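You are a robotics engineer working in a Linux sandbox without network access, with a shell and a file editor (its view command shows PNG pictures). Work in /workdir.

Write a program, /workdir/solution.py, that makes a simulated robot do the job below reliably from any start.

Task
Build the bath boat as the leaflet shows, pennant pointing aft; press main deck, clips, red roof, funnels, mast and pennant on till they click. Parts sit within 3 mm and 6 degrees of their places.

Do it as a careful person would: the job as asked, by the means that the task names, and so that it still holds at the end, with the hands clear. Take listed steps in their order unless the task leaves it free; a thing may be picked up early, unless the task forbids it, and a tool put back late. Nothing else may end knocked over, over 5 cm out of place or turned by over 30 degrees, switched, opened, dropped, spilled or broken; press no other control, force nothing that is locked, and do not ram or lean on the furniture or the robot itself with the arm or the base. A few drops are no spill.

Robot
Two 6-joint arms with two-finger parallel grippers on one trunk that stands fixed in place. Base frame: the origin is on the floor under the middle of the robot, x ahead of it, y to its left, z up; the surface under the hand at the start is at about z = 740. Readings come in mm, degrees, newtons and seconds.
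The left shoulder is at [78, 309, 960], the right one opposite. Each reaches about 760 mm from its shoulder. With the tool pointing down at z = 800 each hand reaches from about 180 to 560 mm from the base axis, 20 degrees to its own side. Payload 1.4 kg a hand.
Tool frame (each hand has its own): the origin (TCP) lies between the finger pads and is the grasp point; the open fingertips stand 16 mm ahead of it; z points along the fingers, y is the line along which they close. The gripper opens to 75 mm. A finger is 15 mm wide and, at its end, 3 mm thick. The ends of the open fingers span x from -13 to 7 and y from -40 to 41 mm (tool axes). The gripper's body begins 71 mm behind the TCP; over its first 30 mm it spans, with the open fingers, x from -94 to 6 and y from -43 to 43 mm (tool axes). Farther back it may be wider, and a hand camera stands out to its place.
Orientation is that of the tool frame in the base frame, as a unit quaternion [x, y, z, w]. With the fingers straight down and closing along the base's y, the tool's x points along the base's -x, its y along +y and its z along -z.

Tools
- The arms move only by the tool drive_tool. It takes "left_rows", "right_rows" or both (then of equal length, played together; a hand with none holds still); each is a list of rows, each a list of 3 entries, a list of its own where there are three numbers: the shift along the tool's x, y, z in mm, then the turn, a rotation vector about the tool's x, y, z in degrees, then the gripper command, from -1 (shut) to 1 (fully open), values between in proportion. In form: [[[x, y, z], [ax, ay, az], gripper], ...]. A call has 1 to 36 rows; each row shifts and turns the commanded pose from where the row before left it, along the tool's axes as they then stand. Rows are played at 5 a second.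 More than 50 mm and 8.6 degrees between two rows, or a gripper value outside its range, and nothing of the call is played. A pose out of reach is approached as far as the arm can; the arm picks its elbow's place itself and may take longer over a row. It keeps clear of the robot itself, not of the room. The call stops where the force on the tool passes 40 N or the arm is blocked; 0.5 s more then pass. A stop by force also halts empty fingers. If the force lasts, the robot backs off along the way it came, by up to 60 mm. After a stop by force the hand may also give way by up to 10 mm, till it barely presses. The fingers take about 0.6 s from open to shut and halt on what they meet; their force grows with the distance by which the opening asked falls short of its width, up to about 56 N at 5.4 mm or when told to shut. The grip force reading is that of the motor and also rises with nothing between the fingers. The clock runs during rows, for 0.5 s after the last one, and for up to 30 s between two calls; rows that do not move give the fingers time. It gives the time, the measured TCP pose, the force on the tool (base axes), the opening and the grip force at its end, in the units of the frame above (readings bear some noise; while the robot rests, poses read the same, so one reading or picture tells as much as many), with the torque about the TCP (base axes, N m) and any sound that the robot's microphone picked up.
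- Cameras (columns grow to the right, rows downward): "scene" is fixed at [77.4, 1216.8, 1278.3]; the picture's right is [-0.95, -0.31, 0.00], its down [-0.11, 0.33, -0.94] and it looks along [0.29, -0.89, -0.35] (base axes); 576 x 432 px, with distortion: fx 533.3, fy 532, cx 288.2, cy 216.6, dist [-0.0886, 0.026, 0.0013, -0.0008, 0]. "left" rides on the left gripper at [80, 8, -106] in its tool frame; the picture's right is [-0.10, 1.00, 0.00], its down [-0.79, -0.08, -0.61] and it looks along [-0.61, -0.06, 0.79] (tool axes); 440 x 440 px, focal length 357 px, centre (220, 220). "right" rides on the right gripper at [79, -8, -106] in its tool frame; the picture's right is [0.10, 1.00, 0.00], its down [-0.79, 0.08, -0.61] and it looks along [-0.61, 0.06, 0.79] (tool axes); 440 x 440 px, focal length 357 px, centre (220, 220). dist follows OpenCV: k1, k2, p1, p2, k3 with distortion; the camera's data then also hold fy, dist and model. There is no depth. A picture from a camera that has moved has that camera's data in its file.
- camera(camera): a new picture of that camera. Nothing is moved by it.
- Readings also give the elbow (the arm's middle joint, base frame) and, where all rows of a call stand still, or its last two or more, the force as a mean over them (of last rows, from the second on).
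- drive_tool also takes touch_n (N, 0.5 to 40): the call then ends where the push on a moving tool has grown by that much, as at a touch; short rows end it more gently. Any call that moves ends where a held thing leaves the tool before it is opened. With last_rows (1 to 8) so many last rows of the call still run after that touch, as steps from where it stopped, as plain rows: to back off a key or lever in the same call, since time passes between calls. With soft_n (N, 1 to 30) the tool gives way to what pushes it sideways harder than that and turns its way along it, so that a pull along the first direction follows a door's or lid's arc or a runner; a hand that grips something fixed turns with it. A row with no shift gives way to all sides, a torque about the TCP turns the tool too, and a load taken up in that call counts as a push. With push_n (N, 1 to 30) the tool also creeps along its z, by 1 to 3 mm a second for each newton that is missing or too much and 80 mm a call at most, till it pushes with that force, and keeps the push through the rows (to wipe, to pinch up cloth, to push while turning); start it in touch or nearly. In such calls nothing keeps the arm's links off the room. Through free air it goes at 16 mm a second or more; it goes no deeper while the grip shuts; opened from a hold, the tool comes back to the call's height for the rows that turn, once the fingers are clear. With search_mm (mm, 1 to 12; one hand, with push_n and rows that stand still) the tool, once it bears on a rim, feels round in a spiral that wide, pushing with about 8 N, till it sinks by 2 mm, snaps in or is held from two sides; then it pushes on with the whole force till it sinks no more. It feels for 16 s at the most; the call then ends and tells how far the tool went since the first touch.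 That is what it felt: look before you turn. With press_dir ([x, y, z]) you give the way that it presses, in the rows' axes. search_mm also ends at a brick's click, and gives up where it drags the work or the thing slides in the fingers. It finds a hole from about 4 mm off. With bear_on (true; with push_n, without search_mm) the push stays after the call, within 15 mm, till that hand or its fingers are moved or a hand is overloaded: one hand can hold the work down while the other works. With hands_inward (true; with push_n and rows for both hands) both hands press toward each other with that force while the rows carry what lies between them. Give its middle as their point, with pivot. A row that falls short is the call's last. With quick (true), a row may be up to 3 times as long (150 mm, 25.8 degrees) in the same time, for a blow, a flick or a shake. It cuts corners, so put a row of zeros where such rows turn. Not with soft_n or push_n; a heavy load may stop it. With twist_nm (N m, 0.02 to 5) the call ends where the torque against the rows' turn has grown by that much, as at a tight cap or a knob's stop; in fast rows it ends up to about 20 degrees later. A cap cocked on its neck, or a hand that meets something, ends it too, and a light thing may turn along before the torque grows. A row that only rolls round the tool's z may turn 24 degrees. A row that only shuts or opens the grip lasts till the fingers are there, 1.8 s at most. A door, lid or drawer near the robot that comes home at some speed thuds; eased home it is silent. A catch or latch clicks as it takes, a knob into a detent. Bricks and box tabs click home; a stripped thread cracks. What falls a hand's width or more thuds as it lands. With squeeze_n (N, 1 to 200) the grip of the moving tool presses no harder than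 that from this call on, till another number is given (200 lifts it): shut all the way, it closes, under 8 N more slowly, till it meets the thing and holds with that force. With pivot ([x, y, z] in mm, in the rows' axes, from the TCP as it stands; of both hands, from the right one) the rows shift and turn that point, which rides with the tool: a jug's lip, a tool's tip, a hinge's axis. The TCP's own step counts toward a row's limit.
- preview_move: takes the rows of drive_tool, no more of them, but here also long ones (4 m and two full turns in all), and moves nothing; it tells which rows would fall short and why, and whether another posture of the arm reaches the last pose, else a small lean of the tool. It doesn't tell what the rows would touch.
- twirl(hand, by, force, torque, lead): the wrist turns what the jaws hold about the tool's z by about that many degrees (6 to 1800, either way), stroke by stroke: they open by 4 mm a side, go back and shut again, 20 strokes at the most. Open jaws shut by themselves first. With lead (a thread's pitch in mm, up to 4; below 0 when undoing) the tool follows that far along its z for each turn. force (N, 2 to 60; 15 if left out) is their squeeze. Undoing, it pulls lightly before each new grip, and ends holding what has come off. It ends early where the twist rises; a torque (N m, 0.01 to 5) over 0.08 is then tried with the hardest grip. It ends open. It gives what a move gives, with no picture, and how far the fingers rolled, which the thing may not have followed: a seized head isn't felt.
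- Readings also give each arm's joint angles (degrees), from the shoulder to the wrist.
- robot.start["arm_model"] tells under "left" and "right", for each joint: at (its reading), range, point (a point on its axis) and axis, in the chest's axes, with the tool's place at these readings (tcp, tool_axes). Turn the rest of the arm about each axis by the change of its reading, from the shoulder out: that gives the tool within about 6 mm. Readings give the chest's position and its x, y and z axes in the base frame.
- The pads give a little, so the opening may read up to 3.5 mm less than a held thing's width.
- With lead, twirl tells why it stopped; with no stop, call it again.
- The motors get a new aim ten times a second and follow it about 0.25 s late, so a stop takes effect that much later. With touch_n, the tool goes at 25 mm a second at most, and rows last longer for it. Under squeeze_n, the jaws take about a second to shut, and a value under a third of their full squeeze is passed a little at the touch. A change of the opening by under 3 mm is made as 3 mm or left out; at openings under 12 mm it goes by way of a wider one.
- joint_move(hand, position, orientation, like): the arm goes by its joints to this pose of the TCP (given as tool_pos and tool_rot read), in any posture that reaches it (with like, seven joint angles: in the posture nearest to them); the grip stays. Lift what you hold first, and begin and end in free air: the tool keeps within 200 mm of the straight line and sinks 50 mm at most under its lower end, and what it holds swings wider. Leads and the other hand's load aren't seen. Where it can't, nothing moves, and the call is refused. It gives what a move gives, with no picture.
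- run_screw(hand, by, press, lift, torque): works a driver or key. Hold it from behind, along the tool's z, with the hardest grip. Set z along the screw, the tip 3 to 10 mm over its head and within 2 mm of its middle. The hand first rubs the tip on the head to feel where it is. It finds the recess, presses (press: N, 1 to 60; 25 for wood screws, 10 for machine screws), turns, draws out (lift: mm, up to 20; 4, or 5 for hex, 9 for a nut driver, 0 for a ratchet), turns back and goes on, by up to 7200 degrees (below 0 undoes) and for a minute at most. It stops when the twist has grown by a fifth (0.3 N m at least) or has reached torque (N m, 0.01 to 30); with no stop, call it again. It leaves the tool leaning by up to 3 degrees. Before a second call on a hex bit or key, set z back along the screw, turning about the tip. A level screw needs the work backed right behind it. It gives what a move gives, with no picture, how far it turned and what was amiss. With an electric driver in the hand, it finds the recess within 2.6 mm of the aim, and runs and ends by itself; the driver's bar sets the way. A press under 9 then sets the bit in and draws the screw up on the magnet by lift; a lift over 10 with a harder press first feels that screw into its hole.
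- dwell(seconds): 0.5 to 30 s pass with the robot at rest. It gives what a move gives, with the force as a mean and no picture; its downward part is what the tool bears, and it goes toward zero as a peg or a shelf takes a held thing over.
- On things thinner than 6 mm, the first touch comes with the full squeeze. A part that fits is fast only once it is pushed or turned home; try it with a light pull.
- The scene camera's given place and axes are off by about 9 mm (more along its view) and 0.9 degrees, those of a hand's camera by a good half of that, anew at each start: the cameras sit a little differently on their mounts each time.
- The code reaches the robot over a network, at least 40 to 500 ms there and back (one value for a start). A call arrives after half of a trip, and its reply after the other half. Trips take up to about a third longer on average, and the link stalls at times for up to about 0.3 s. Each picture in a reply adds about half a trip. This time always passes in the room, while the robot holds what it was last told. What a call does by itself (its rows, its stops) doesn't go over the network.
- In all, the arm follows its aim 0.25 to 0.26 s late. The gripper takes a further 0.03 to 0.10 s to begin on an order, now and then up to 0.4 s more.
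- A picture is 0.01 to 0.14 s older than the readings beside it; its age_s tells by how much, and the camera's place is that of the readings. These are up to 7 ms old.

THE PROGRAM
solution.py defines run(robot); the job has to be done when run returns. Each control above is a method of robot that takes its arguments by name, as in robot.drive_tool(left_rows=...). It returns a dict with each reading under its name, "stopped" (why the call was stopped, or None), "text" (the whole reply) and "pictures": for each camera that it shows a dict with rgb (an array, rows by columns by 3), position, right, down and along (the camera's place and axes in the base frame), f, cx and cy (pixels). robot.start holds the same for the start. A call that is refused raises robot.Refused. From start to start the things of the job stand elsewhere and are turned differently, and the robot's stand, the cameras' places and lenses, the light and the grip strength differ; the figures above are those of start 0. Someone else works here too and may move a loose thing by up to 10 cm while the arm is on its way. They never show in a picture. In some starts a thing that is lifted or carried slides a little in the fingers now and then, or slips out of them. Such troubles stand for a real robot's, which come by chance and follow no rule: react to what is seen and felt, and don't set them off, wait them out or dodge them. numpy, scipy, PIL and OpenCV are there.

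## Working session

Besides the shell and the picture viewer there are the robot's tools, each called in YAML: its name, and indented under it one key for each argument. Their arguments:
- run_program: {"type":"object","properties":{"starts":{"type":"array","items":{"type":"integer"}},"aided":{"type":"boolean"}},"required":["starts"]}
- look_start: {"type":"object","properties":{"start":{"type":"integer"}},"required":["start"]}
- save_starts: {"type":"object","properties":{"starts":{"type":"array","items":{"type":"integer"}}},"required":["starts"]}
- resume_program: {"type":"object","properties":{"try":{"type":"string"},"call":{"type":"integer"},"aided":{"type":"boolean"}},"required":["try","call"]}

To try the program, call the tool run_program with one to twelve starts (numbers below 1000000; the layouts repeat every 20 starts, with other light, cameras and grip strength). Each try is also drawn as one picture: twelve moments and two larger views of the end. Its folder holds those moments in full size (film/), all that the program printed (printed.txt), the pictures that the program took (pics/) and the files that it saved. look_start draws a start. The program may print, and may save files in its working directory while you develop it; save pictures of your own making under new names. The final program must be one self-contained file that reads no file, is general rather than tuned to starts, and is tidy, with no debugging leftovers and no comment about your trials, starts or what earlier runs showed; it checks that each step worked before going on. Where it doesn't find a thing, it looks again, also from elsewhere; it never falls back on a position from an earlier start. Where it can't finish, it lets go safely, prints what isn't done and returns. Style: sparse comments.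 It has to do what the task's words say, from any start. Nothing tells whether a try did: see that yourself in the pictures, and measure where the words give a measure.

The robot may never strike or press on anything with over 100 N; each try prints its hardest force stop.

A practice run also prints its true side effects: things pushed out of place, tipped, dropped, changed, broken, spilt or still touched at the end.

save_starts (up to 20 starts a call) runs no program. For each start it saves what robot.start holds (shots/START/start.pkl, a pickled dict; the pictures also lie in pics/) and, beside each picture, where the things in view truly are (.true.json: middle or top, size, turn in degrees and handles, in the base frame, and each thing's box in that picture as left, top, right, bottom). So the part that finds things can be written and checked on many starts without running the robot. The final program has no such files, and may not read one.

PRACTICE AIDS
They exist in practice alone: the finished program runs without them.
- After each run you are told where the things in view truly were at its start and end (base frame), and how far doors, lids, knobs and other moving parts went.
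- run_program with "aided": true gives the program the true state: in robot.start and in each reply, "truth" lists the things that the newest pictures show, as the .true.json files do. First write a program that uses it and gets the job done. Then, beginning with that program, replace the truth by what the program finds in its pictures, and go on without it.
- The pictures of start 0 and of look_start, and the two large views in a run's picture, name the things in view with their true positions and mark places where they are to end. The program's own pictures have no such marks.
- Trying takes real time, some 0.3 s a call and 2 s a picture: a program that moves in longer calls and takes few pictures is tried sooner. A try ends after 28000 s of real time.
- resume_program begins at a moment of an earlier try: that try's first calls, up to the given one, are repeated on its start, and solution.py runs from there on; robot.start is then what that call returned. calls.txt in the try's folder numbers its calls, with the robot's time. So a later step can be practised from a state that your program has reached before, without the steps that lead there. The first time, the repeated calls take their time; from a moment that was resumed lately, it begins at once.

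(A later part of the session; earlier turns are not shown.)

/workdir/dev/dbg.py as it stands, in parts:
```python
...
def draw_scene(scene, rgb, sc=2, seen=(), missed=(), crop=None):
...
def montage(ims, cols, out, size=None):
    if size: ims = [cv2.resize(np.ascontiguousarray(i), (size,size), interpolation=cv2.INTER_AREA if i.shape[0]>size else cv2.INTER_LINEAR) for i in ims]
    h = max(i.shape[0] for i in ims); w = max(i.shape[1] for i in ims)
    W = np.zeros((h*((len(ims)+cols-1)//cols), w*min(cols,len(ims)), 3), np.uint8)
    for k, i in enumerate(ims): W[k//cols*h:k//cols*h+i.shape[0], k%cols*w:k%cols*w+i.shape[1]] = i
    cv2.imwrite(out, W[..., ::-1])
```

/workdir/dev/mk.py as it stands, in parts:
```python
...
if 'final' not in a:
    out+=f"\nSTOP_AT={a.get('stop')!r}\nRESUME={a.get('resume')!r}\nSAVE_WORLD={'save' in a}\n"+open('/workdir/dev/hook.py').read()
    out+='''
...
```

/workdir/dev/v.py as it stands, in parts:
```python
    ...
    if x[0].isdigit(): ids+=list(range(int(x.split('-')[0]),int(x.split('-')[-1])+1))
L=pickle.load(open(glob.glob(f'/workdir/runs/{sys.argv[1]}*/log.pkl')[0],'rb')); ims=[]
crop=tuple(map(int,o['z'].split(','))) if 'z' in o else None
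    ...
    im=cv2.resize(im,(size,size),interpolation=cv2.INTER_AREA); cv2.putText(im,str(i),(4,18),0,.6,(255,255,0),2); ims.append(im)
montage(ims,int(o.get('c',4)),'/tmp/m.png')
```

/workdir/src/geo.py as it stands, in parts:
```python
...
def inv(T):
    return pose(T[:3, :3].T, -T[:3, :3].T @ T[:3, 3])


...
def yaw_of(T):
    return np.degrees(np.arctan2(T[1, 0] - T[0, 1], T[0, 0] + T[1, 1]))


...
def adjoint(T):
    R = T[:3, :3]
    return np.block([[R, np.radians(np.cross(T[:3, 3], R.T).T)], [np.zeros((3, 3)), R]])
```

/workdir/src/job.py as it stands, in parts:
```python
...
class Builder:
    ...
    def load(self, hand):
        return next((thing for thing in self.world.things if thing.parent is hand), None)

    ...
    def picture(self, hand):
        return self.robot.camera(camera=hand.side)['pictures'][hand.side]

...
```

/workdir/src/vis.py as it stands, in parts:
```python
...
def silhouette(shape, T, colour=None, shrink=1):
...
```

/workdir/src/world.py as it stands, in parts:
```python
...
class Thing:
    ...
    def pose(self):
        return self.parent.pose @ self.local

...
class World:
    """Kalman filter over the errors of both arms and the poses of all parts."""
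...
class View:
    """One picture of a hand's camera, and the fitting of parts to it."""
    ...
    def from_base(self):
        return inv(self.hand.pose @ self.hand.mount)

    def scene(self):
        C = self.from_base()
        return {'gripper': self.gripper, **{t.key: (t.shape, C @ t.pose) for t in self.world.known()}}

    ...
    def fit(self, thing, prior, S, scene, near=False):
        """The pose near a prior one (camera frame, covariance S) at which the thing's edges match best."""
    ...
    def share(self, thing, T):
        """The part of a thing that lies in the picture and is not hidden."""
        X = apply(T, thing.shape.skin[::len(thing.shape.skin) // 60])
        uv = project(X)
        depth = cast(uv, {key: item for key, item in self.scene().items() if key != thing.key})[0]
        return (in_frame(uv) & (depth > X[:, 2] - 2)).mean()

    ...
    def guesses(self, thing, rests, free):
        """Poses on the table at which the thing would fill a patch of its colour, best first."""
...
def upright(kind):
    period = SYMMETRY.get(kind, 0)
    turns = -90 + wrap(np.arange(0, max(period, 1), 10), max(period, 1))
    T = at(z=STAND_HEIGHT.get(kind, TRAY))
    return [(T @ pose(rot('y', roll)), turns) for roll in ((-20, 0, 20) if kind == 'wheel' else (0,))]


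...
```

```bash
cd /workdir; cat > dev/r1.py <<'EOF'
import sys,pickle,glob; sys.path.insert(0,'/workdir/src')
from geo import *
np.set_printoptions(precision=1,suppress=True,linewidth=200,sign=' ',floatmode='fixed')
rec=pickle.load(open(glob.glob(f'/workdir/runs/{sys.argv[1]}*/rec.pkl')[0],'rb'))
c=np.zeros(3);T0=rec[0]['T'];q0=np.array(rec[0]['q'])
for r in rec:
    c+=np.sum([x[:3] for x in r['rows']],0)
    print('%-7s'%r['tag'],c,r['T'][:3,3]-T0[:3,3],'err',r['T'][:3,3]-T0[:3,3]-c,np.delete(np.array(r['q'])-q0,2),np.array(r['F']).round().astype(int),'%.1f'%r['t'],r['stopped'] or '')
EOF
python3 dev/r1.py 010
```

```text
rest    [ 0.0  0.0  0.0] [ 0.0  0.0  0.0] err [ 0.0  0.0  0.0] [ 0.0  0.0  0.0  0.0  0.0  0.0] [ 1 -2  0] 63.6 
rest    [ 0.0  0.0  0.0] [-0.1  0.0  0.0] err [-0.1  0.0  0.0] [ 0.0  0.0  0.0  0.0  0.0  0.0] [ 1 -2 -1] 66.1 
rest    [ 0.0  0.0  0.0] [-0.1  0.0  0.0] err [-0.1  0.0  0.0] [ 0.0  0.0  0.0  0.0  0.0  0.0] [ 1 -1  0] 68.7 
stair0  [ 0.4  0.0  0.0] [ 0.9 -0.9  0.9] err [ 0.5 -0.9  0.9] [ 0.0  0.1 -0.2  0.1  0.0  0.0] [ 0  1  0] 69.5 
stair0  [ 0.8  0.0  0.0] [ 0.3  0.0  0.0] err [-0.5  0.0  0.0] [-0.1  0.0  0.0 -0.1  0.0  0.0] [ 1 -1  0] 70.3 
stair0  [ 1.2  0.0  0.0] [ 1.4  0.0  0.2] err [ 0.2  0.0  0.2] [-0.2  0.2 -0.1 -0.1  0.0  0.0] [-2  2  0] 71.0 
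stair0  [ 1.6  0.0  0.0] [ 1.4 -0.1  0.3] err [-0.2 -0.1  0.3] [-0.2  0.1 -0.1 -0.1  0.0  0.0] [-2  1  0] 71.8 
stair0  [ 2.0  0.0  0.0] [ 2.0 -0.5 -0.7] err [ 0.0 -0.5 -0.7] [-0.2  0.4 -0.3 -0.1  0.0  0.0] [-4  3  1] 72.6 
stair0  [ 2.4  0.0  0.0] [ 2.1 -0.5 -0.6] err [-0.3 -0.5 -0.6] [-0.2  0.4 -0.3 -0.1  0.0  0.0] [-1  0  0] 73.4 
stair0  [ 2.8  0.0  0.0] [ 2.8 -0.6 -0.2] err [-0.0 -0.6 -0.2] [-0.2  0.4 -0.4 -0.1  0.0  0.0] [-3  2  0] 74.2 
stair0  [ 3.2  0.0  0.0] [ 3.5 -1.4 -1.0] err [ 0.3 -1.4 -1.0] [-0.2  0.7 -0.7 -0.1  0.0  0.0] [-2  1  1] 75.0 
stair0  [ 3.6  0.0  0.0] [ 4.2 -0.3 -1.0] err [ 0.6 -0.3 -1.0] [-0.4  0.7 -0.7 -0.1  0.0 -0.1] [ 0  0  0] 75.7 
stair0  [ 4.0  0.0  0.0] [ 4.8  0.0 -1.0] err [ 0.8  0.0 -1.0] [-0.5  0.7 -0.7 -0.1  0.0 -0.1] [-2  1  0] 76.5 
stair0  [ 3.6  0.0  0.0] [ 4.9  0.6 -1.1] err [ 1.3  0.6 -1.1] [-0.6  0.7 -0.7 -0.1  0.0 -0.3] [-1 -2  0] 77.3 
stair0  [ 3.2  0.0  0.0] [ 5.0  0.7 -1.2] err [ 1.8  0.7 -1.2] [-0.6  0.7 -0.7 -0.1  0.0 -0.3] [ 0 -1  0] 78.1 
stair0  [ 2.8  0.0  0.0] [ 3.4  1.0 -1.6] err [ 0.6  1.0 -1.6] [-0.5  0.6 -0.4 -0.2  0.0 -0.2] [ 0  0  0] 78.8 
stair0  [ 2.4  0.0  0.0] [ 2.9  1.4 -2.0] err [ 0.5  1.4 -2.0] [-0.5  0.6 -0.2 -0.2  0.0 -0.2] [ 1 -1  0] 79.6 
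stair0  [ 2.0  0.0  0.0] [ 2.9  1.4 -2.0] err [ 0.9  1.4 -2.0] [-0.5  0.6 -0.2 -0.2  0.0 -0.2] [ 1 -1  0] 80.4 
stair0  [ 1.6  0.0  0.0] [ 2.5  0.8 -1.8] err [ 0.9  0.8 -1.8] [-0.4  0.5 -0.2 -0.2  0.0 -0.2] [ 0 -1 -1] 81.2 
stair0  [ 1.2  0.0  0.0] [ 2.6  0.8 -1.8] err [ 1.4  0.8 -1.8] [-0.4  0.5 -0.2 -0.2  0.0 -0.2] [ 1  0 -1] 82.0 
stair0  [ 0.8  0.0  0.0] [ 2.6  0.8 -1.8] err [ 1.8  0.8 -1.8] [-0.4  0.5 -0.2 -0.2  0.0 -0.2] [ 0  0  0] 82.7 
stair0  [ 0.4  0.0  0.0] [ 2.6  0.7 -1.2] err [ 2.2  0.7 -1.2] [-0.4  0.4 -0.2 -0.2  0.0 -0.2] [ 2 -2 -1] 83.5 
stair0  [ 0.0  0.0  0.0] [ 1.7  1.0 -0.7] err [ 1.7  1.0 -0.7] [-0.3  0.2  0.0 -0.2  0.0 -0.2] [ 2 -1 -1] 84.3 
stair0  [-0.4  0.0  0.0] [ 0.7  1.0 -1.3] err [ 1.1  1.0 -1.3] [-0.2  0.2  0.1 -0.2  0.0 -0.1] [ 2 -1 -1] 85.1 
stair0  [-0.8  0.0  0.0] [ 0.7  1.0 -1.3] err [ 1.5  1.0 -1.3] [-0.2  0.2  0.1 -0.2  0.0 -0.1] [ 2 -1  0] 85.9 
stair0  [-1.2  0.0  0.0] [-0.6  1.1 -0.9] err [ 0.6  1.1 -0.9] [-0.1  0.0  0.4 -0.2  0.0  0.0] [ 1 -1 -1] 86.6 
stair0  [-1.6  0.0  0.0] [-0.6  1.1 -0.9] err [ 1.0  1.1 -0.9] [-0.1  0.0  0.4 -0.2  0.0  0.0] [ 3 -2 -1] 87.4 
stair0  [-2.0  0.0  0.0] [-1.3  0.0 -0.4] err [ 0.7  0.0 -0.4] [ 0.1 -0.1  0.4 -0.2  0.0  0.2] [ 1 -1  1] 88.2 
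stair0  [-2.4  0.0  0.0] [-1.3  0.0 -0.3] err [ 1.1  0.0 -0.3] [ 0.1 -0.1  0.4 -0.2  0.0  0.2] [ 1 -2  1] 89.0 
stair0  [-2.8  0.0  0.0] [-2.1  0.0 -0.8] err [ 0.7  0.0 -0.8] [ 0.2 -0.2  0.5 -0.3  0.0  0.2] [ 3 -2 -1] 89.8 
stair0  [-3.2  0.0  0.0] [-2.9  0.0 -1.3] err [ 0.3  0.0 -1.3] [ 0.2 -0.1  0.7 -0.3  0.0  0.3] [ 2 -1  0] 90.5 
stair0  [-3.6  0.0  0.0] [-2.9  0.0 -1.3] err [ 0.7  0.0 -1.3] [ 0.2 -0.1  0.7 -0.3  0.0  0.3] [ 2 -1  0] 91.3 
stair0  [-4.0  0.0  0.0] [-3.3 -0.3 -1.0] err [ 0.7 -0.3 -1.0] [ 0.4 -0.3  0.8 -0.3  0.0  0.4] [ 3 -1 -1] 92.1 
stair0  [-3.6  0.0  0.0] [-4.2 -0.1 -1.5] err [-0.6 -0.1 -1.5] [ 0.4 -0.3  0.9 -0.4  0.0  0.4] [ 2 -1  0] 92.9 
stair0  [-3.2  0.0  0.0] [-4.3 -0.1 -1.5] err [-1.1 -0.1 -1.5] [ 0.4 -0.3  1.0 -0.4  0.0  0.4] [ 2 -1  0] 93.7 
stair0  [-2.8  0.0  0.0] [-4.0 -0.2 -1.6] err [-1.2 -0.2 -1.6] [ 0.3 -0.3  0.9 -0.5  0.0  0.4] [-1 -1  0] 94.4 
stair0  [-2.4  0.0  0.0] [-3.0 -1.2 -1.1] err [-0.6 -1.2 -1.1] [ 0.4 -0.1  0.7 -0.5  0.0  0.5] [-1  2  0] 95.2 
stair0  [-2.0  0.0  0.0] [-2.7 -0.9 -1.0] err [-0.7 -0.9 -1.0] [ 0.3 -0.2  0.7 -0.5  0.0  0.4] [-1  2  0] 96.0 
stair0  [-1.6  0.0  0.0] [-2.2 -0.7 -1.0] err [-0.6 -0.7 -1.0] [ 0.2 -0.2  0.6 -0.5  0.0  0.4] [-1  1  0] 96.8 
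stair0  [-1.2  0.0  0.0] [-1.0 -1.7  0.2] err [ 0.2 -1.7  0.2] [ 0.3 -0.1  0.3 -0.3  0.0  0.4] [-2  2 -1] 97.6 
stair0  [-0.8  0.0  0.0] [-0.6 -0.9  0.2] err [ 0.2 -0.9  0.2] [ 0.1 -0.2  0.3 -0.2  0.0  0.4] [-2  2  0] 98.3 
stair0  [-0.4  0.0  0.0] [-0.6 -0.9  0.3] err [-0.2 -0.9  0.3] [ 0.1 -0.1  0.2 -0.2  0.0  0.4] [-1  1  0] 99.1 
stair0  [-0.0  0.0  0.0] [-0.6 -0.9  0.3] err [-0.6 -0.9  0.3] [ 0.1 -0.1  0.2 -0.2  0.0  0.4] [-1  1  0] 99.9 
rest    [-0.0  0.0  0.0] [-0.5 -1.0  0.3] err [-0.5 -1.0  0.3] [ 0.1 -0.1  0.2 -0.2  0.0  0.4] [-2  1  0] 102.5 
stair1  [-0.0  0.4  0.0] [-0.2 -0.4 -0.1] err [-0.2 -0.8 -0.1] [ 0.0 -0.1  0.2 -0.3  0.0  0.3] [ 0  1  1] 103.3 
stair1  [-0.0  0.8  0.0] [ 0.3  0.3  0.2] err [ 0.3 -0.5  0.2] [-0.1 -0.1  0.2 -0.2  0.0  0.2] [-1  0 -1] 104.0 
stair1  [-0.0  1.2  0.0] [ 0.3  0.3  0.1] err [ 0.3 -0.9  0.1] [-0.1 -0.1  0.2 -0.3  0.0  0.3] [ 0  0  0] 104.8 
stair1  [-0.0  1.6  0.0] [-0.8  1.6 -0.2] err [-0.8 -0.0 -0.2] [-0.2 -0.3  0.6 -0.3  0.0  0.2] [ 2 -2 -1] 105.6 
stair1  [-0.0  2.0  0.0] [-0.5  2.7 -0.8] err [-0.5  0.7 -0.8] [-0.3 -0.3  0.7 -0.4  0.0  0.1] [ 1 -1  0] 106.4 
stair1  [-0.0  2.4  0.0] [-0.5  2.8 -0.8] err [-0.5  0.4 -0.8] [-0.3 -0.3  0.7 -0.4  0.0  0.1] [ 1 -1  0] 107.2 
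stair1  [-0.0  2.8  0.0] [-0.5  2.8 -0.8] err [-0.5 -0.0 -0.8] [-0.3 -0.3  0.7 -0.4  0.0  0.1] [ 1 -2  0] 107.9 
stair1  [-0.0  3.2  0.0] [-0.5  2.8 -0.8] err [-0.5 -0.4 -0.8] [-0.3 -0.3  0.7 -0.4  0.0  0.1] [ 1 -1  1] 108.7 
stair1  [-0.0  3.6  0.0] [-0.3  3.8 -0.1] err [-0.3  0.2 -0.1] [-0.4 -0.5  0.9 -0.4  0.0 -0.1] [ 1 -1 -1] 109.5 
stair1  [-0.0  4.0  0.0] [-0.3  3.8 -0.1] err [-0.3 -0.2 -0.1] [-0.4 -0.5  0.9 -0.4  0.0 -0.1] [ 1 -2 -1] 110.3 
stair1  [-0.0  3.6  0.0] [-0.3  3.8 -0.2] err [-0.3  0.2 -0.2] [-0.4 -0.5  0.9 -0.4  0.0 -0.1] [ 1 -1 -1] 111.0 
stair1  [-0.0  3.2  0.0] [-0.3  3.8 -0.2] err [-0.3  0.6 -0.2] [-0.5 -0.5  0.9 -0.4  0.0 -0.1] [ 2 -2  0] 111.9 
stair1  [-0.0  2.8  0.0] [ 0.2  3.3  0.0] err [ 0.2  0.5  0.0] [-0.4 -0.4  0.7 -0.4  0.0 -0.1] [-2  0 -1] 112.7 
stair1  [-0.0  2.4  0.0] [-0.6  3.2 -0.5] err [-0.6  0.8 -0.5] [-0.4 -0.4  0.9 -0.5  0.0 -0.1] [ 1 -1  2] 113.5 
stair1  [-0.0  2.0  0.0] [ 0.5  2.6  0.0] err [ 0.5  0.6  0.0] [-0.4 -0.3  0.6 -0.4  0.0 -0.1] [-2  2  0] 114.3 
stair1  [-0.0  1.6  0.0] [ 0.2  1.4 -0.5] err [ 0.2 -0.2 -0.5] [-0.2 -0.2  0.5 -0.4  0.0  0.0] [ 2 -1  0] 115.1 
stair1  [-0.0  1.2  0.0] [ 0.3  1.5 -0.7] err [ 0.3  0.3 -0.7] [-0.2 -0.2  0.5 -0.4  0.0 -0.1] [-1  0  0] 115.8 
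stair1  [-0.0  0.8  0.0] [ 0.6  0.6 -0.4] err [ 0.6 -0.2 -0.4] [-0.2 -0.1  0.3 -0.4  0.0  0.0] [-1  2  1] 116.6 
stair1  [-0.0  0.4  0.0] [ 0.7  0.6 -0.4] err [ 0.7  0.2 -0.4] [-0.2 -0.1  0.3 -0.4  0.0  0.0] [-1  2  0] 117.4 
stair1  [-0.0  0.0  0.0] [ 0.0 -0.1  0.0] err [ 0.0 -0.1  0.0] [ 0.0 -0.1  0.3 -0.4  0.0  0.1] [ 0  0  0] 118.2 
stair1  [-0.0 -0.4  0.0] [ 0.0 -0.1 -0.1] err [ 0.0  0.3 -0.1] [ 0.0 -0.1  0.3 -0.4  0.0  0.0] [ 0  1 -1] 119.0 
stair1  [-0.0 -0.8  0.0] [-0.4 -1.2 -0.9] err [-0.4 -0.4 -0.9] [ 0.2  0.1  0.2 -0.4  0.0  0.3] [-1  2  0] 119.7 
stair1  [-0.0 -1.2  0.0] [-0.4 -1.2 -0.9] err [-0.4 -0.0 -0.9] [ 0.2  0.1  0.2 -0.4  0.0  0.2] [-1  2  1] 120.5 
stair1  [-0.0 -1.6  0.0] [-0.4 -1.3 -0.9] err [-0.4  0.3 -0.9] [ 0.2  0.1  0.2 -0.4  0.0  0.2] [-1  1  0] 121.3 
stair1  [-0.0 -2.0  0.0] [ 0.8 -2.2 -0.5] err [ 0.8 -0.2 -0.5] [ 0.2  0.3 -0.2 -0.3  0.0  0.2] [-1  2  0] 122.1 
stair1  [-0.0 -2.4  0.0] [ 0.5 -2.6 -0.3] err [ 0.5 -0.2 -0.3] [ 0.2  0.3 -0.3 -0.1  0.0  0.4] [-3  4  0] 122.8 
stair1  [-0.0 -2.8  0.0] [ 0.3 -4.0  0.1] err [ 0.3 -1.2  0.1] [ 0.4  0.3 -0.5  0.0  0.0  0.6] [ 0  0 -1] 123.6 
stair1  [-0.0 -3.2  0.0] [ 0.1 -4.2  0.1] err [ 0.1 -1.0  0.1] [ 0.4  0.4 -0.5  0.0  0.1  0.6] [-1  0  0] 124.4 
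stair1  [-0.0 -3.6  0.0] [ 0.1 -4.5  0.3] err [ 0.1 -0.9  0.3] [ 0.5  0.4 -0.5  0.1  0.1  0.6] [-2  1  0] 125.2 
stair1  [-0.0 -4.0  0.0] [ 0.1 -4.5  0.3] err [ 0.1 -0.5  0.3] [ 0.5  0.4 -0.6  0.1  0.1  0.6] [-1  1 -1] 126.0 
stair1  [-0.0 -3.6  0.0] [-0.3 -3.9  0.0] err [-0.3 -0.3  0.0] [ 0.5  0.4 -0.4  0.0  0.1  0.6] [-1  0  1] 126.8 
stair1  [-0.0 -3.2  0.0] [ 0.0 -3.3 -1.0] err [ 0.0 -0.1 -1.0] [ 0.4  0.5 -0.4  0.0  0.0  0.6] [-2  1  0] 127.5 
stair1  [-0.0 -2.8  0.0] [ 0.3 -3.0 -1.0] err [ 0.3 -0.2 -1.0] [ 0.3  0.5 -0.4  0.0  0.0  0.6] [-1  0  0] 128.3 
stair1  [-0.0 -2.4  0.0] [ 0.3 -3.0 -1.0] err [ 0.3 -0.6 -1.0] [ 0.3  0.5 -0.4  0.0  0.0  0.6] [ 0  1  0] 129.1 
stair1  [-0.0 -2.0  0.0] [ 0.3 -3.0 -1.0] err [ 0.3 -1.0 -1.0] [ 0.3  0.5 -0.4  0.0  0.1  0.6] [ 0  1  0] 129.9 
stair1  [-0.0 -1.6  0.0] [-0.7 -2.3 -1.6] err [-0.7 -0.7 -1.6] [ 0.3  0.4 -0.1 -0.1  0.1  0.6] [ 2 -1  0] 130.7 
stair1  [-0.0 -1.2  0.0] [-0.5 -2.1 -1.9] err [-0.5 -0.9 -1.9] [ 0.2  0.4 -0.1 -0.2  0.0  0.6] [ 0 -1  0] 131.4 
stair1  [-0.0 -0.8  0.0] [-0.7 -1.2 -1.4] err [-0.7 -0.4 -1.4] [ 0.1  0.2  0.1 -0.2  0.0  0.5] [ 1 -1 -1] 132.2 
stair1  [-0.0 -0.4  0.0] [-0.8 -0.1 -1.4] err [-0.8  0.3 -1.4] [ 0.0  0.1  0.3 -0.3  0.0  0.4] [ 1 -2 -2] 133.0 
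stair1  [-0.0 -0.0  0.0] [-0.8 -0.1 -1.5] err [-0.8 -0.1 -1.5] [ 0.0  0.1  0.3 -0.3  0.0  0.4] [ 1 -1  0] 133.8 
rest    [-0.0 -0.0  0.0] [-0.8  0.0 -1.4] err [-0.8  0.0 -1.4] [ 0.0  0.1  0.3 -0.3  0.0  0.4] [ 0 -2  0] 136.3 
stair2  [-0.0 -0.0  0.4] [-0.5  0.0 -0.9] err [-0.5  0.0 -1.3] [ 0.0  0.1  0.3 -0.3  0.0  0.4] [ 0  0 -2] 137.1 
stair2  [-0.0 -0.0  0.8] [-0.4  0.0 -0.9] err [-0.4  0.0 -1.7] [ 0.0  0.1  0.3 -0.3  0.0  0.4] [ 1 -1 -2] 137.9 
stair2  [-0.0 -0.0  1.2] [-0.4  0.0 -1.1] err [-0.4  0.0 -2.3] [ 0.0  0.1  0.3 -0.3  0.0  0.4] [-1  0 -1] 138.7 
stair2  [-0.0 -0.0  1.6] [ 0.1 -0.3 -0.7] err [ 0.1 -0.3 -2.3] [ 0.0  0.1  0.2 -0.3  0.0  0.4] [ 0  0 -1] 139.5 
stair2  [-0.0 -0.0  2.0] [ 1.0 -0.8  0.9] err [ 1.0 -0.8 -1.1] [ 0.0  0.1 -0.2  0.1  0.0  0.4] [ 0  0 -2] 140.2 
stair2  [-0.0 -0.0  2.4] [ 1.0 -0.8  0.9] err [ 1.0 -0.8 -1.5] [ 0.0  0.1 -0.2  0.1  0.0  0.4] [-1  0 -1] 141.0 
stair2  [-0.0 -0.0  2.8] [ 0.8 -0.9  1.5] err [ 0.8 -0.9 -1.3] [ 0.0 -0.1 -0.2  0.1  0.0  0.4] [ 2 -1 -1] 141.8 
stair2  [-0.0 -0.0  3.2] [ 0.5 -0.7  1.9] err [ 0.5 -0.7 -1.3] [ 0.0 -0.2 -0.2  0.2  0.0  0.4] [ 0 -2  0] 142.6 
stair2  [-0.0 -0.0  3.6] [ 0.6 -0.7  1.9] err [ 0.6 -0.7 -1.7] [ 0.0 -0.2 -0.2  0.2  0.0  0.4] [ 1 -1 -1] 143.4 
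stair2  [-0.0 -0.0  4.0] [ 1.3 -0.8  3.3] err [ 1.3 -0.8 -0.7] [-0.1 -0.1 -0.5  0.6  0.0  0.3] [-1  0  0] 144.2 
stair2  [-0.0 -0.0  3.6] [ 0.6 -0.2  3.0] err [ 0.6 -0.2 -0.6] [-0.1 -0.2 -0.4  0.5  0.0  0.3] [ 2 -1  0] 144.9 
stair2  [-0.0 -0.0  3.2] [ 0.9 -0.1  2.9] err [ 0.9 -0.1 -0.3] [-0.1 -0.1 -0.4  0.5  0.0  0.2] [-1  1  0] 145.7 
stair2  [-0.0 -0.0  2.8] [ 0.5 -0.4  2.9] err [ 0.5 -0.4  0.1] [ 0.0 -0.2 -0.4  0.5  0.0  0.3] [ 0 -2  0] 146.5 
stair2  [-0.0 -0.0  2.4] [ 0.3 -1.0  2.3] err [ 0.3 -1.0 -0.1] [ 0.0 -0.1 -0.3  0.4  0.0  0.3] [ 1  0  0] 147.3 
stair2  [-0.0 -0.0  2.0] [ 0.3 -0.9  2.3] err [ 0.3 -0.9  0.3] [ 0.0 -0.1 -0.3  0.4  0.0  0.3] [ 0  0  1] 148.1 
stair2  [-0.0 -0.0  1.6] [ 0.3 -0.9  2.3] err [ 0.3 -0.9  0.7] [ 0.0 -0.1 -0.3  0.4  0.0  0.3] [ 0 -1  1] 148.8 
stair2  [-0.0 -0.0  1.2] [ 0.2 -0.5  1.5] err [ 0.2 -0.5  0.3] [ 0.0 -0.1 -0.2  0.2  0.0  0.3] [ 0 -1  1] 149.6 
stair2  [-0.0 -0.0  0.8] [-0.5  0.1  0.7] err [-0.5  0.1 -0.1] [ 0.0 -0.1  0.1  0.1  0.0  0.3] [ 0 -1  0] 150.4 
stair2  [-0.0 -0.0  0.4] [-0.5  0.1  0.7] err [-0.5  0.1  0.3] [ 0.0 -0.1  0.1  0.1  0.0  0.3] [ 2  0  0] 151.2 
stair2  [-0.0 -0.0  0.0] [-0.1 -0.1 -0.1] err [-0.1 -0.1 -0.1] [ 0.0  0.0  0.1 -0.1  0.0  0.3] [-1  1  0] 151.9 
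stair2  [-0.0 -0.0 -0.4] [-0.4 -0.2 -0.6] err [-0.4 -0.2 -0.2] [ 0.0  0.0  0.2 -0.2  0.1  0.3] [ 0  0  1] 152.7 
stair2  [-0.0 -0.0 -0.8] [ 0.0  0.1 -0.7] err [ 0.0  0.1  0.1] [ 0.0  0.1  0.2 -0.3  0.0  0.2] [-2  2  1] 153.5 
stair2  [-0.0 -0.0 -1.2] [-0.1 -0.1 -1.7] err [-0.1 -0.1 -0.5] [ 0.0  0.2  0.3 -0.4  0.0  0.2] [-3  2  1] 154.3 
stair2  [-0.0 -0.0 -1.6] [ 0.4 -0.2 -1.8] err [ 0.4 -0.2 -0.2] [-0.1  0.2  0.3 -0.6  0.0  0.3] [ 0  0  1] 155.1 
stair2  [-0.0 -0.0 -2.0] [ 0.4 -0.2 -1.8] err [ 0.4 -0.2  0.2] [-0.1  0.2  0.3 -0.6  0.0  0.3] [-1  0  1] 155.8 
stair2  [-0.0 -0.0 -2.4] [ 0.4 -0.2 -1.8] err [ 0.4 -0.2  0.6] [-0.1  0.2  0.3 -0.6  0.0  0.3] [ 0  1  2] 156.6 
stair2  [-0.0 -0.0 -2.8] [-0.5  0.6 -4.1] err [-0.5  0.6 -1.3] [-0.1  0.3  0.7 -0.9  0.0  0.2] [ 0 -2  2] 157.4 
stair2  [-0.0 -0.0 -3.2] [-1.0  0.6 -4.2] err [-1.0  0.6 -1.0] [ 0.0  0.3  0.8 -0.9  0.1  0.3] [ 2 -1  0] 158.2 
stair2  [-0.0 -0.0 -3.6] [-0.5  0.1 -4.2] err [-0.5  0.1 -0.6] [ 0.0  0.4  0.6 -0.9  0.1  0.3] [-2  1  0] 159.0 
stair2  [-0.0 -0.0 -4.0] [-0.3  0.0 -3.9] err [-0.3  0.0  0.1] [ 0.0  0.4  0.6 -0.9  0.1  0.3] [-1  1  0] 159.7 
stair2  [-0.0 -0.0 -3.6] [-0.3  0.0 -3.9] err [-0.3  0.0 -0.3] [ 0.0  0.4  0.6 -0.9  0.1  0.3] [-1  1  0] 160.5 
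stair2  [-0.0 -0.0 -3.2] [-0.2  0.0 -3.9] err [-0.2  0.0 -0.7] [ 0.0  0.4  0.6 -0.9  0.1  0.3] [-1  1  0] 161.3 
stair2  [-0.0 -0.0 -2.8] [ 0.8 -1.2 -2.4] err [ 0.8 -1.2  0.4] [ 0.0  0.4  0.2 -0.8  0.1  0.3] [-2  2 -1] 162.1 
stair2  [-0.0 -0.0 -2.4] [ 0.9 -1.1 -2.2] err [ 0.9 -1.1  0.2] [ 0.0  0.3  0.3 -0.8  0.0  0.2] [ 1 -1  0] 162.8 
stair2  [-0.0 -0.0 -2.0] [ 0.5 -0.5 -2.1] err [ 0.5 -0.5 -0.1] [ 0.0  0.3  0.2 -0.6  0.0  0.2] [ 0  0 -1] 163.6 
stair2  [-0.0 -0.0 -1.6] [ 0.5 -0.5 -2.1] err [ 0.5 -0.5 -0.5] [ 0.0  0.3  0.2 -0.6  0.0  0.2] [ 0  0 -1] 164.4 
stair2  [-0.0 -0.0 -1.2] [ 0.6 -0.5 -2.1] err [ 0.6 -0.5 -0.9] [ 0.0  0.3  0.2 -0.6  0.0  0.2] [ 0 -1 -1] 165.2 
stair2  [-0.0 -0.0 -0.8] [ 0.6 -0.6 -2.1] err [ 0.6 -0.6 -1.3] [ 0.0  0.3  0.2 -0.6  0.0  0.2] [ 0 -1 -1] 166.0 
stair2  [-0.0 -0.0 -0.4] [ 1.0 -0.3 -1.6] err [ 1.0 -0.3 -1.2] [-0.1  0.2  0.2 -0.6  0.0  0.2] [ 4 -3 -1] 166.8 
stair2  [-0.0 -0.0 -0.0] [ 0.7  0.0 -1.5] err [ 0.7  0.0 -1.5] [-0.1  0.2  0.2 -0.5  0.0  0.2] [ 2  0 -2] 167.5 
rest    [-0.0 -0.0 -0.0] [ 0.2 -0.3 -0.1] err [ 0.2 -0.3 -0.1] [ 0.0  0.0  0.2 -0.3  0.1  0.2] [-1  0 -1] 170.1 
away    [ 3.0  4.0  8.0] [ 2.8  4.1  6.0] err [-0.2  0.1 -2.0] [-0.8 -0.8 -0.2  0.9  0.0 -0.4] [ 1  0 -1] 170.9 
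back    [ 0.0  0.0  0.0] [-0.3 -0.1 -0.8] err [-0.3 -0.1 -0.8] [ 0.0  0.0  0.3 -0.4  0.1  0.1] [ 0  0  1] 171.7 
away    [ 3.0  4.0  8.0] [ 2.0  2.0  5.6] err [-1.0 -2.0 -2.4] [-0.5 -0.7 -0.4  0.9  0.0 -0.2] [ 4 -3 -2] 172.4 
back    [ 0.0  0.0  0.0] [-0.4 -1.9 -1.1] err [-0.4 -1.9 -1.1] [ 0.2  0.2  0.0 -0.3  0.1  0.4] [ 0  0  3] 173.2 
away    [ 3.0  4.0  8.0] [ 2.2  2.9  5.4] err [-0.8 -1.1 -2.6] [-0.6 -0.6 -0.3  0.8  0.0 -0.3] [ 1  0 -2] 174.0 
back    [ 0.0  0.0  0.0] [ 0.4 -0.8 -0.8] err [ 0.4 -0.8 -0.8] [ 0.0  0.2  0.1 -0.3  0.1  0.2] [ 0  1  1] 174.8 
away    [ 3.0  4.0  8.0] [ 3.3  3.0  5.5] err [ 0.3 -1.0 -2.5] [-0.7 -0.5 -0.5  0.9  0.0 -0.4] [-1  0 -1] 175.6 
back    [ 0.0  0.0  0.0] [-0.2  0.0 -0.3] err [-0.2  0.0 -0.3] [ 0.0  0.0  0.3 -0.3  0.1  0.1] [ 1  0  1] 176.3 
away    [ 3.0  4.0  8.0] [ 2.7  4.3  6.6] err [-0.3  0.3 -1.4] [-0.8 -0.9 -0.2  1.0  0.0 -0.5] [ 0  0 -2] 177.1 
back    [ 0.0  0.0  0.0] [ 1.1  1.3  0.8] err [ 1.1  1.3  0.8] [-0.2 -0.2  0.2 -0.1  0.1 -0.1] [ 0  0  2] 177.9 
away    [ 3.0  4.0  8.0] [ 4.0  4.8  7.1] err [ 1.0  0.8 -0.9] [-1.0 -0.8 -0.5  1.2  0.0 -0.6] [ 0  1 -3] 178.7 
back    [ 0.0  0.0  0.0] [ 1.4 -0.2  0.7] err [ 1.4 -0.2  0.7] [-0.1  0.1 -0.2  0.0  0.1  0.0] [-1  1  1] 179.5 
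away    [ 3.0  4.0  8.0] [ 3.3  3.0  6.2] err [ 0.3 -1.0 -1.8] [-0.7 -0.6 -0.6  1.1  0.0 -0.4] [ 0  0 -1] 180.2 
back    [ 0.0  0.0  0.0] [ 1.9 -0.9  0.4] err [ 1.9 -0.9  0.4] [-0.1  0.3 -0.4  0.0  0.1  0.0] [ 1  0  0] 181.0 
away    [ 3.0  4.0  8.0] [ 3.8  2.7  6.3] err [ 0.8 -1.3 -1.7] [-0.7 -0.4 -0.8  1.2  0.0 -0.4] [-2  0 -2] 181.8 
back    [ 0.0  0.0  0.0] [ 0.9 -0.7  0.6] err [ 0.9 -0.7  0.6] [ 0.0  0.1 -0.2  0.0  0.1  0.1] [ 0  1  1] 182.6 
loop    [ 0.0  0.0  0.0] [-0.2 -0.1  1.6] err [-0.2 -0.1  1.6] [ 0.0 -0.2  0.1  0.1  0.1  0.1] [ 0  0  1] 184.4 
loop    [ 0.0  0.0  0.0] [ 0.0 -0.4  0.4] err [ 0.0 -0.4  0.4] [ 0.0  0.0  0.1 -0.1  0.1  0.1] [-1  0  1] 186.1 
loop    [ 0.0  0.0  0.0] [-0.1 -0.3  0.5] err [-0.1 -0.3  0.5] [ 0.0 -0.1  0.1  0.0  0.1  0.1] [-2  2  0] 187.9 
loop    [ 0.0  0.0  0.0] [ 0.4 -1.2  1.7] err [ 0.4 -1.2  1.7] [ 0.1 -0.1 -0.3  0.3  0.1  0.2] [ 0  1  3] 189.7 
loop    [ 0.0  0.0  0.0] [ 1.2  0.2  2.7] err [ 1.2  0.2  2.7] [-0.1 -0.2 -0.3  0.4  0.1  0.0] [ 0  0  1] 191.5 
loop    [ 0.0  0.0  0.0] [ 0.4  0.6  1.3] err [ 0.4  0.6  1.3] [-0.1 -0.2  0.1  0.1  0.1  0.0] [ 0  1  1] 193.2 
loop    [ 0.0  0.0  0.0] [-0.2  0.9  0.1] err [-0.2  0.9  0.1] [-0.1 -0.2  0.3 -0.2  0.1 -0.1] [-2  3 -1] 195.0 
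loop    [ 0.0  0.0  0.0] [ 0.3  0.5  0.5] err [ 0.3  0.5  0.5] [-0.1  0.0  0.1  0.0  0.1  0.0] [-1  2  0] 196.8 
zero    [ 0.0  0.0  0.0] [ 0.3  0.4  0.5] err [ 0.3  0.4  0.5] [-0.1 -0.1  0.1  0.0  0.0  0.0] [ 0  1  1] 197.6 
zero    [ 0.0  0.0  0.0] [ 0.3  0.4  0.5] err [ 0.3  0.4  0.5] [-0.1 -0.1  0.1  0.0  0.0  0.0] [-1  0  0] 198.4 
zero    [ 0.0  0.0  0.0] [ 0.3  0.4  0.5] err [ 0.3  0.4  0.5] [-0.1  0.0  0.0  0.0  0.0  0.0] [ 0  2  0] 199.2 
zero    [ 0.0  0.0  0.0] [ 0.3  0.4  0.5] err [ 0.3  0.4  0.5] [-0.1  0.0  0.0  0.0  0.0  0.0] [-1  1  1] 199.9 
zero    [ 0.0  0.0  0.0] [ 0.3  0.4  0.5] err [ 0.3  0.4  0.5] [-0.1  0.0  0.0  0.0  0.0  0.0] [-1  1  1] 200.7 
zero    [ 0.0  0.0  0.0] [ 0.3  0.4  0.5] err [ 0.3  0.4  0.5] [-0.1  0.0  0.0  0.0  0.0  0.0] [ 0  0  1] 201.5 
zero    [ 0.0  0.0  0.0] [ 0.1  0.6  0.0] err [ 0.1  0.6  0.0] [-0.1 -0.1  0.2 -0.1  0.0  0.0] [ 0  0  1] 202.3 
zero    [ 0.0  0.0  0.0] [ 0.1  0.6  0.0] err [ 0.1  0.6  0.0] [-0.1 -0.1  0.2 -0.1  0.0  0.0] [ 0  0  0] 203.1 
down    [ 0.0  0.0 -1.5] [ 0.0  0.0 -1.1] err [ 0.0  0.0  0.4] [ 0.0  0.1  0.2 -0.3  0.1  0.1] [-1  2  0] 203.8 
down    [ 0.0  0.0 -3.0] [ 0.1 -0.8 -2.6] err [ 0.1 -0.8  0.4] [ 0.1  0.3  0.2 -0.6  0.1  0.1] [ 0  1  1] 204.6 
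down    [ 0.0  0.0 -4.5] [-0.4 -0.6 -3.2] err [-0.4 -0.6  1.3] [ 0.1  0.3  0.5 -0.8  0.1  0.1] [ 1  0  0] 205.4 
down    [ 0.0  0.0 -6.0] [ 0.0 -0.8 -5.6] err [ 0.0 -0.8  0.4] [ 0.1  0.7  0.5 -1.2  0.0  0.2] [-2  1  0] 206.2 
down    [ 0.0  0.0 -7.5] [-0.2 -0.9 -7.0] err [-0.2 -0.9  0.5] [ 0.1  0.8  0.7 -1.5  0.1  0.2] [ 0  0  1] 206.9 
down    [ 0.0  0.0 -9.0] [-0.5 -0.8 -7.3] err [-0.5 -0.8  1.7] [ 0.1  0.8  0.8 -1.6  0.1  0.2] [ 0  0  1] 207.7 
down    [  0.0   0.0 -10.5] [-0.5 -0.4 -9.2] err [-0.5 -0.4  1.3] [ 0.1  1.0  1.1 -2.1  0.1  0.2] [ 1  0  2] 208.5 
down    [  0.0   0.0 -12.0] [ -0.9   0.0 -10.9] err [-0.9  0.0  1.1] [ 0.1  1.1  1.4 -2.4  0.1  0.2] [-1  0  1] 209.3 
down    [  0.0   0.0 -13.5] [ -1.0  -0.9 -12.2] err [-1.0 -0.9  1.3] [ 0.2  1.3  1.4 -2.7  0.1  0.3] [-1  1  0] 210.1 
down    [  0.0   0.0 -15.0] [ -0.5  -0.8 -13.9] err [-0.5 -0.8  1.1] [ 0.1  1.5  1.5 -3.1  0.1  0.3] [ 0 -1  0] 210.8 
down    [  0.0   0.0 -16.5] [ -0.2  -0.3 -15.4] err [-0.2 -0.3  1.1] [ 0.0  1.7  1.6 -3.3  0.0  0.2] [-2  2  1] 211.6 
down    [  0.0   0.0 -18.0] [ -0.8  -0.5 -16.9] err [-0.8 -0.5  1.1] [ 0.1  1.9  1.8 -3.6  0.1  0.3] [ 0  0  1] 212.4 
```

```bash
cd /workdir; cat dev/t1.py dev/dbg.py dev/t2.py; ls shots shots/* | head -40
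```

```text
import sys; sys.path.insert(0,'../src')
import pickle,time
from dbg import *
from t2 import setup
np.set_printoptions(precision=1,suppress=True,linewidth=200)
SC={}
for start in map(int,sys.argv[1:]):
    L=pickle.load(open(f'../runs/007_start{start}/log.pkl','rb')); W=World(); ims=[]; t0=time.time(); TW=setup(start)
    def err(t): return min(((norm(t.pose[:3,3]-u.pose[:3,3]),abs(wrap(yaw_of(t.pose)-yaw_of(u.pose),SYMMETRY.get(t.kind,1)))) for u in TW.things if u.kind==t.kind))
    for side,h in W.hands.items():
        ls=[l for l in L if l['tag']=='grip' and l['cam']==side]; W.note(ls[0]['rd'])
        M=inv(h.read)@campose(ls[0]['pic'])
        h.mount,sc=find_mount(M,[(Picture(l['pic']['rgb']),l['rd'][side+'_opening']) for l in ls])
    for i,l in enumerate(L):
        if l['tag']=='grip' and l['rd'][l['cam']+'_opening']<70: continue
        W.note(l['rd']); h=W.hands[l['cam']]; v=View(W,h,l['pic']['rgb'])
        v.follow_all(); old=set(v.seen)
        v.search([t for t in W.things if not t.parent or t in v.missed])
        for t,f in v.seen.items():
            e=err(t)
            if e[0]>25 or e[1]>8: print(start,i,'FALSE',t.key,t in old,round(f.score,2),f.points,np.array(e),t.pose[:3,3])
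            else: SC.setdefault(t.kind,[]).append(f.score)
        if v.missed: print(start,i,'MISS',[t.key for t in v.missed])
        ims.append(draw(v,l['pic']['rgb'],1))
    print(start,'unknown',[t.key for t in W.things if not t.parent],'err',np.array([err(t) for t in W.known()]).max(0),time.time()-t0); montage(ims[:12],4,f'/tmp/m{start}.png',380)
print({k:np.percentile(np.array(v)*100,[5,50]).round().tolist() for k,v in SC.items()})
from world import *
def campose(pic):
    R = np.c_[pic['right'], pic['down'], pic['along']]
    return pose(Rotation.from_matrix(R).as_matrix(), pic['position'])
def draw_scene(scene, rgb, sc=2, seen=(), missed=(), crop=None):
    im = cv2.resize(rgb, None, fx=sc, fy=sc, interpolation=cv2.INTER_CUBIC)
    for k, (sh, T) in scene.items():
        if k == 'gripper' and sc < 2: continue
        s = visible_edges(k, scene, np.zeros(3), 1.5/sc, 1.0)
        q = np.clip(np.round((project(apply(T, s['P']))+.5)*sc-.5).astype(int), 0, 440*sc-1)
        dark = COLOURS[sh.colours[0]] in ('finger','red','pink','black','brown','blue','orange')
        im[q[:,1], q[:,0]] = (255,0,0) if k in missed and not dark else (255,255,0) if k in missed else ((0,255,255) if dark else (255,0,255)) if k in seen else (128,128,255)
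    im = im[::-1, ::-1]
    if crop: x,y,h = crop; x=int(np.clip(x,h,440-h)); y=int(np.clip(y,h,440-h)); im = im[(y-h)*sc:(y+h)*sc, (x-h)*sc:(x+h)*sc]
    return np.ascontiguousarray(im)
def draw(v, rgb, sc=2, crop=None):
    return draw_scene(v.scene(), rgb, sc, [t.key for t in v.seen], [t.key for t in v.missed], crop)
def montage(ims, cols, out, size=None):
    if size: ims = [cv2.resize(np.ascontiguousarray(i), (size,size), interpolation=cv2.INTER_AREA if i.shape[0]>size else cv2.INTER_LINEAR) for i in ims]
    h = max(i.shape[0] for i in ims); w = max(i.shape[1] for i in ims)
    W = np.zeros((h*((len(ims)+cols-1)//cols), w*min(cols,len(ims)), 3), np.uint8)
    for k, i in enumerate(ims): W[k//cols*h:k//cols*h+i.shape[0], k%cols*w:k%cols*w+i.shape[1]] = i
    cv2.imwrite(out, W[..., ::-1])
import sys; sys.path.insert(0,'../src')
import pickle,time,world
from dbg import *
np.set_printoptions(precision=2,suppress=True,linewidth=220)
NOM={'motor':[(423,365)],'ballast':[(423,450)],'deck':[(627,363)],'wheel':[(450,272)],'clip':[(530,385),(530,325)],'cabin':[(500,450)],'sun deck':[(645,-170)],'life ring':[(570,-340)],'wheelhouse':[(645,-265)],'roof':[(645,-340)],
'orange sailor':[(423,-245)],'green sailor':[(423,-160)],'blue sailor':[(423,-330)],'mast':[(570,-275)],'funnel':[(570,-150),(570,-210)],'pennant':[(495,-320)],'crown':[(495,-150),(495,-210)]}
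HULL={0:(522,53,-91),2:(567,56,-96),4:(525,50,-91),9:(555,66,-87),10:(547,62,-82)}
def setup(start):
    W=World(); N={k:list(v) for k,v in NOM.items()}
    for t in W.things:
        if t.kind=='hull': x,y,a=HULL[start]; W.put(t,TABLE_TOP,at(x,y,740,a),(.5,.5,.1,.05,.05,.4))
        else: W.put(t,TABLE_TOP,at(*N[t.kind].pop(0),STAND_HEIGHT.get(t.kind,TRAY),-90)@pose(rot('y',-15*(t.kind=='wheel'))),(.3,.3,.2,10 if t.kind=='wheel' else .1,.1,.3))
    return W
if __name__=='__main__':
  world.GOOD_FIT=.3; R={}
  for start in HULL:
    L=pickle.load(open(f'../runs/007_start{start}/log.pkl','rb')); W=setup(start)
    for side,h in W.hands.items():
        ls=[l for l in L if l['tag']=='grip' and l['cam']==side]; W.note(ls[0]['rd'])
        M=inv(h.read)@campose(ls[0]['pic'])
        h.mount,sc=find_mount(M,[(Picture(l['pic']['rgb']),l['rd'][side+'_opening']) for l in ls])
    rec=[];jump=[]
    for i,l in enumerate(L):
        if l['tag']=='grip': continue
        W.note(l['rd']); h=W.hands[l['cam']]; v=View(W,h,l['pic']['rgb']); p0=h.pose
        v.follow_all(); jump.append(untwist(inv(p0)@h.pose))
        rec.append(dict(i=i,side=h.side,C=h.pose@h.mount,mount=h.mount,opening=h.opening,rgb=l['pic']['rgb'],read=h.read,seen={t.key:f.score for t,f in v.seen.items()},missed=[t.key for t in v.missed]))
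    print(start,np.median(np.abs(jump),0),sum(len(r['seen']) for r in rec),sum(len(r['missed']) for r in rec))
    for h in W.hands.values(): print(h.errors[:19])
    R[start]=(rec,{t.key:(t.kind,t.pose) for t in W.things})
  pickle.dump(R,open('t2.pkl','wb'))
shots:
0
1
10
11
12
13
14
15
16
17
18
19
2
3
4
5
6
7
8
9

shots/0:
pics
start.pkl

shots/1:
pics
start.pkl

shots/10:
pics
start.pkl

shots/11:
pics
start.pkl

shots/12:
pics
```

```bash
cd /workdir; export OMP_NUM_THREADS=1 OPENBLAS_NUM_THREADS=1; cat > dev/t6.py <<'EOF'
import sys; sys.path.insert(0,'/workdir/src'); sys.path.insert(0,'/workdir/dev')
import pickle,glob
from dbg import *
np.set_printoptions(precision=2,suppress=True,linewidth=200)
L=pickle.load(open(glob.glob(f'/workdir/runs/{sys.argv[1]}*/log.pkl')[0],'rb')); ims=[]
for spec in sys.argv[2:]:
    i,kind=spec.split(':'); l=L[int(i)]; rgb=cv2.imdecode(l['rgb'],1)
    W=World(); h=W.hands[l['side']]; h.read=h.pose=l['C']@inv(l['mount']); h.mount=l['mount']; h.opening=l['opening']; h.warmth=np.full(30000,l['warmth'])
    v=View(W,h,rgb); t=next(t for t in W.things if t.kind==kind); scene=v.scene()
    free = 1 - np.max([silhouette(*item, shrink=2) for item in scene.values()], 0); C=v.from_base()
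    print(spec,'warmth',l['warmth']); best=None
    for g in v.guesses(t,upright(kind),free):
        B = adjoint(inv(g) @ pose(p=g[:3, 3])); f=v.fit(t, C @ g, B * np.square([4, 4, 3, 1.5, 1.5, 7]) @ B.T, scene)
        T=inv(C)@f.T; print('  guess',g[:3,3],yaw_of(g),'->',T[:3,3],round(yaw_of(T)),'score %.2f'%f.score,f.points,'share %.2f'%v.share(t,f.T))
        if best is None or f.score>best.score: best=f
    if best: scene[t.key]=(t.shape,best.T)
    ims+= [draw_scene(scene,rgb,1,[t.key]), np.repeat((v.picture.like[t.shape.colours[0]][::-1,::-1,None]*255).astype(np.uint8),3,2)]
montage(ims,4,'/tmp/m.png',380)
EOF
python3 dev/t6.py 009 10:ballast 10:deck 11:deck 12:deck 13:wheel 19:ballast
```

```text
Traceback (most recent call last):
  File "/workdir/dev/t6.py", line 9, in <module>
    v=View(W,h,rgb); t=next(t for t in W.things if t.kind==kind); scene=v.scene()
  File "/workdir/src/world.py", line 154, in __init__
    self.world, self.hand, self.picture = world, hand, Picture(rgb, np.median(hand.warmth))
                                                       ~~~~~~~^^^^^^^^^^^^^^^^^^^^^^^^^^^^^
TypeError: Picture.__init__() takes 2 positional arguments but 3 were given
```

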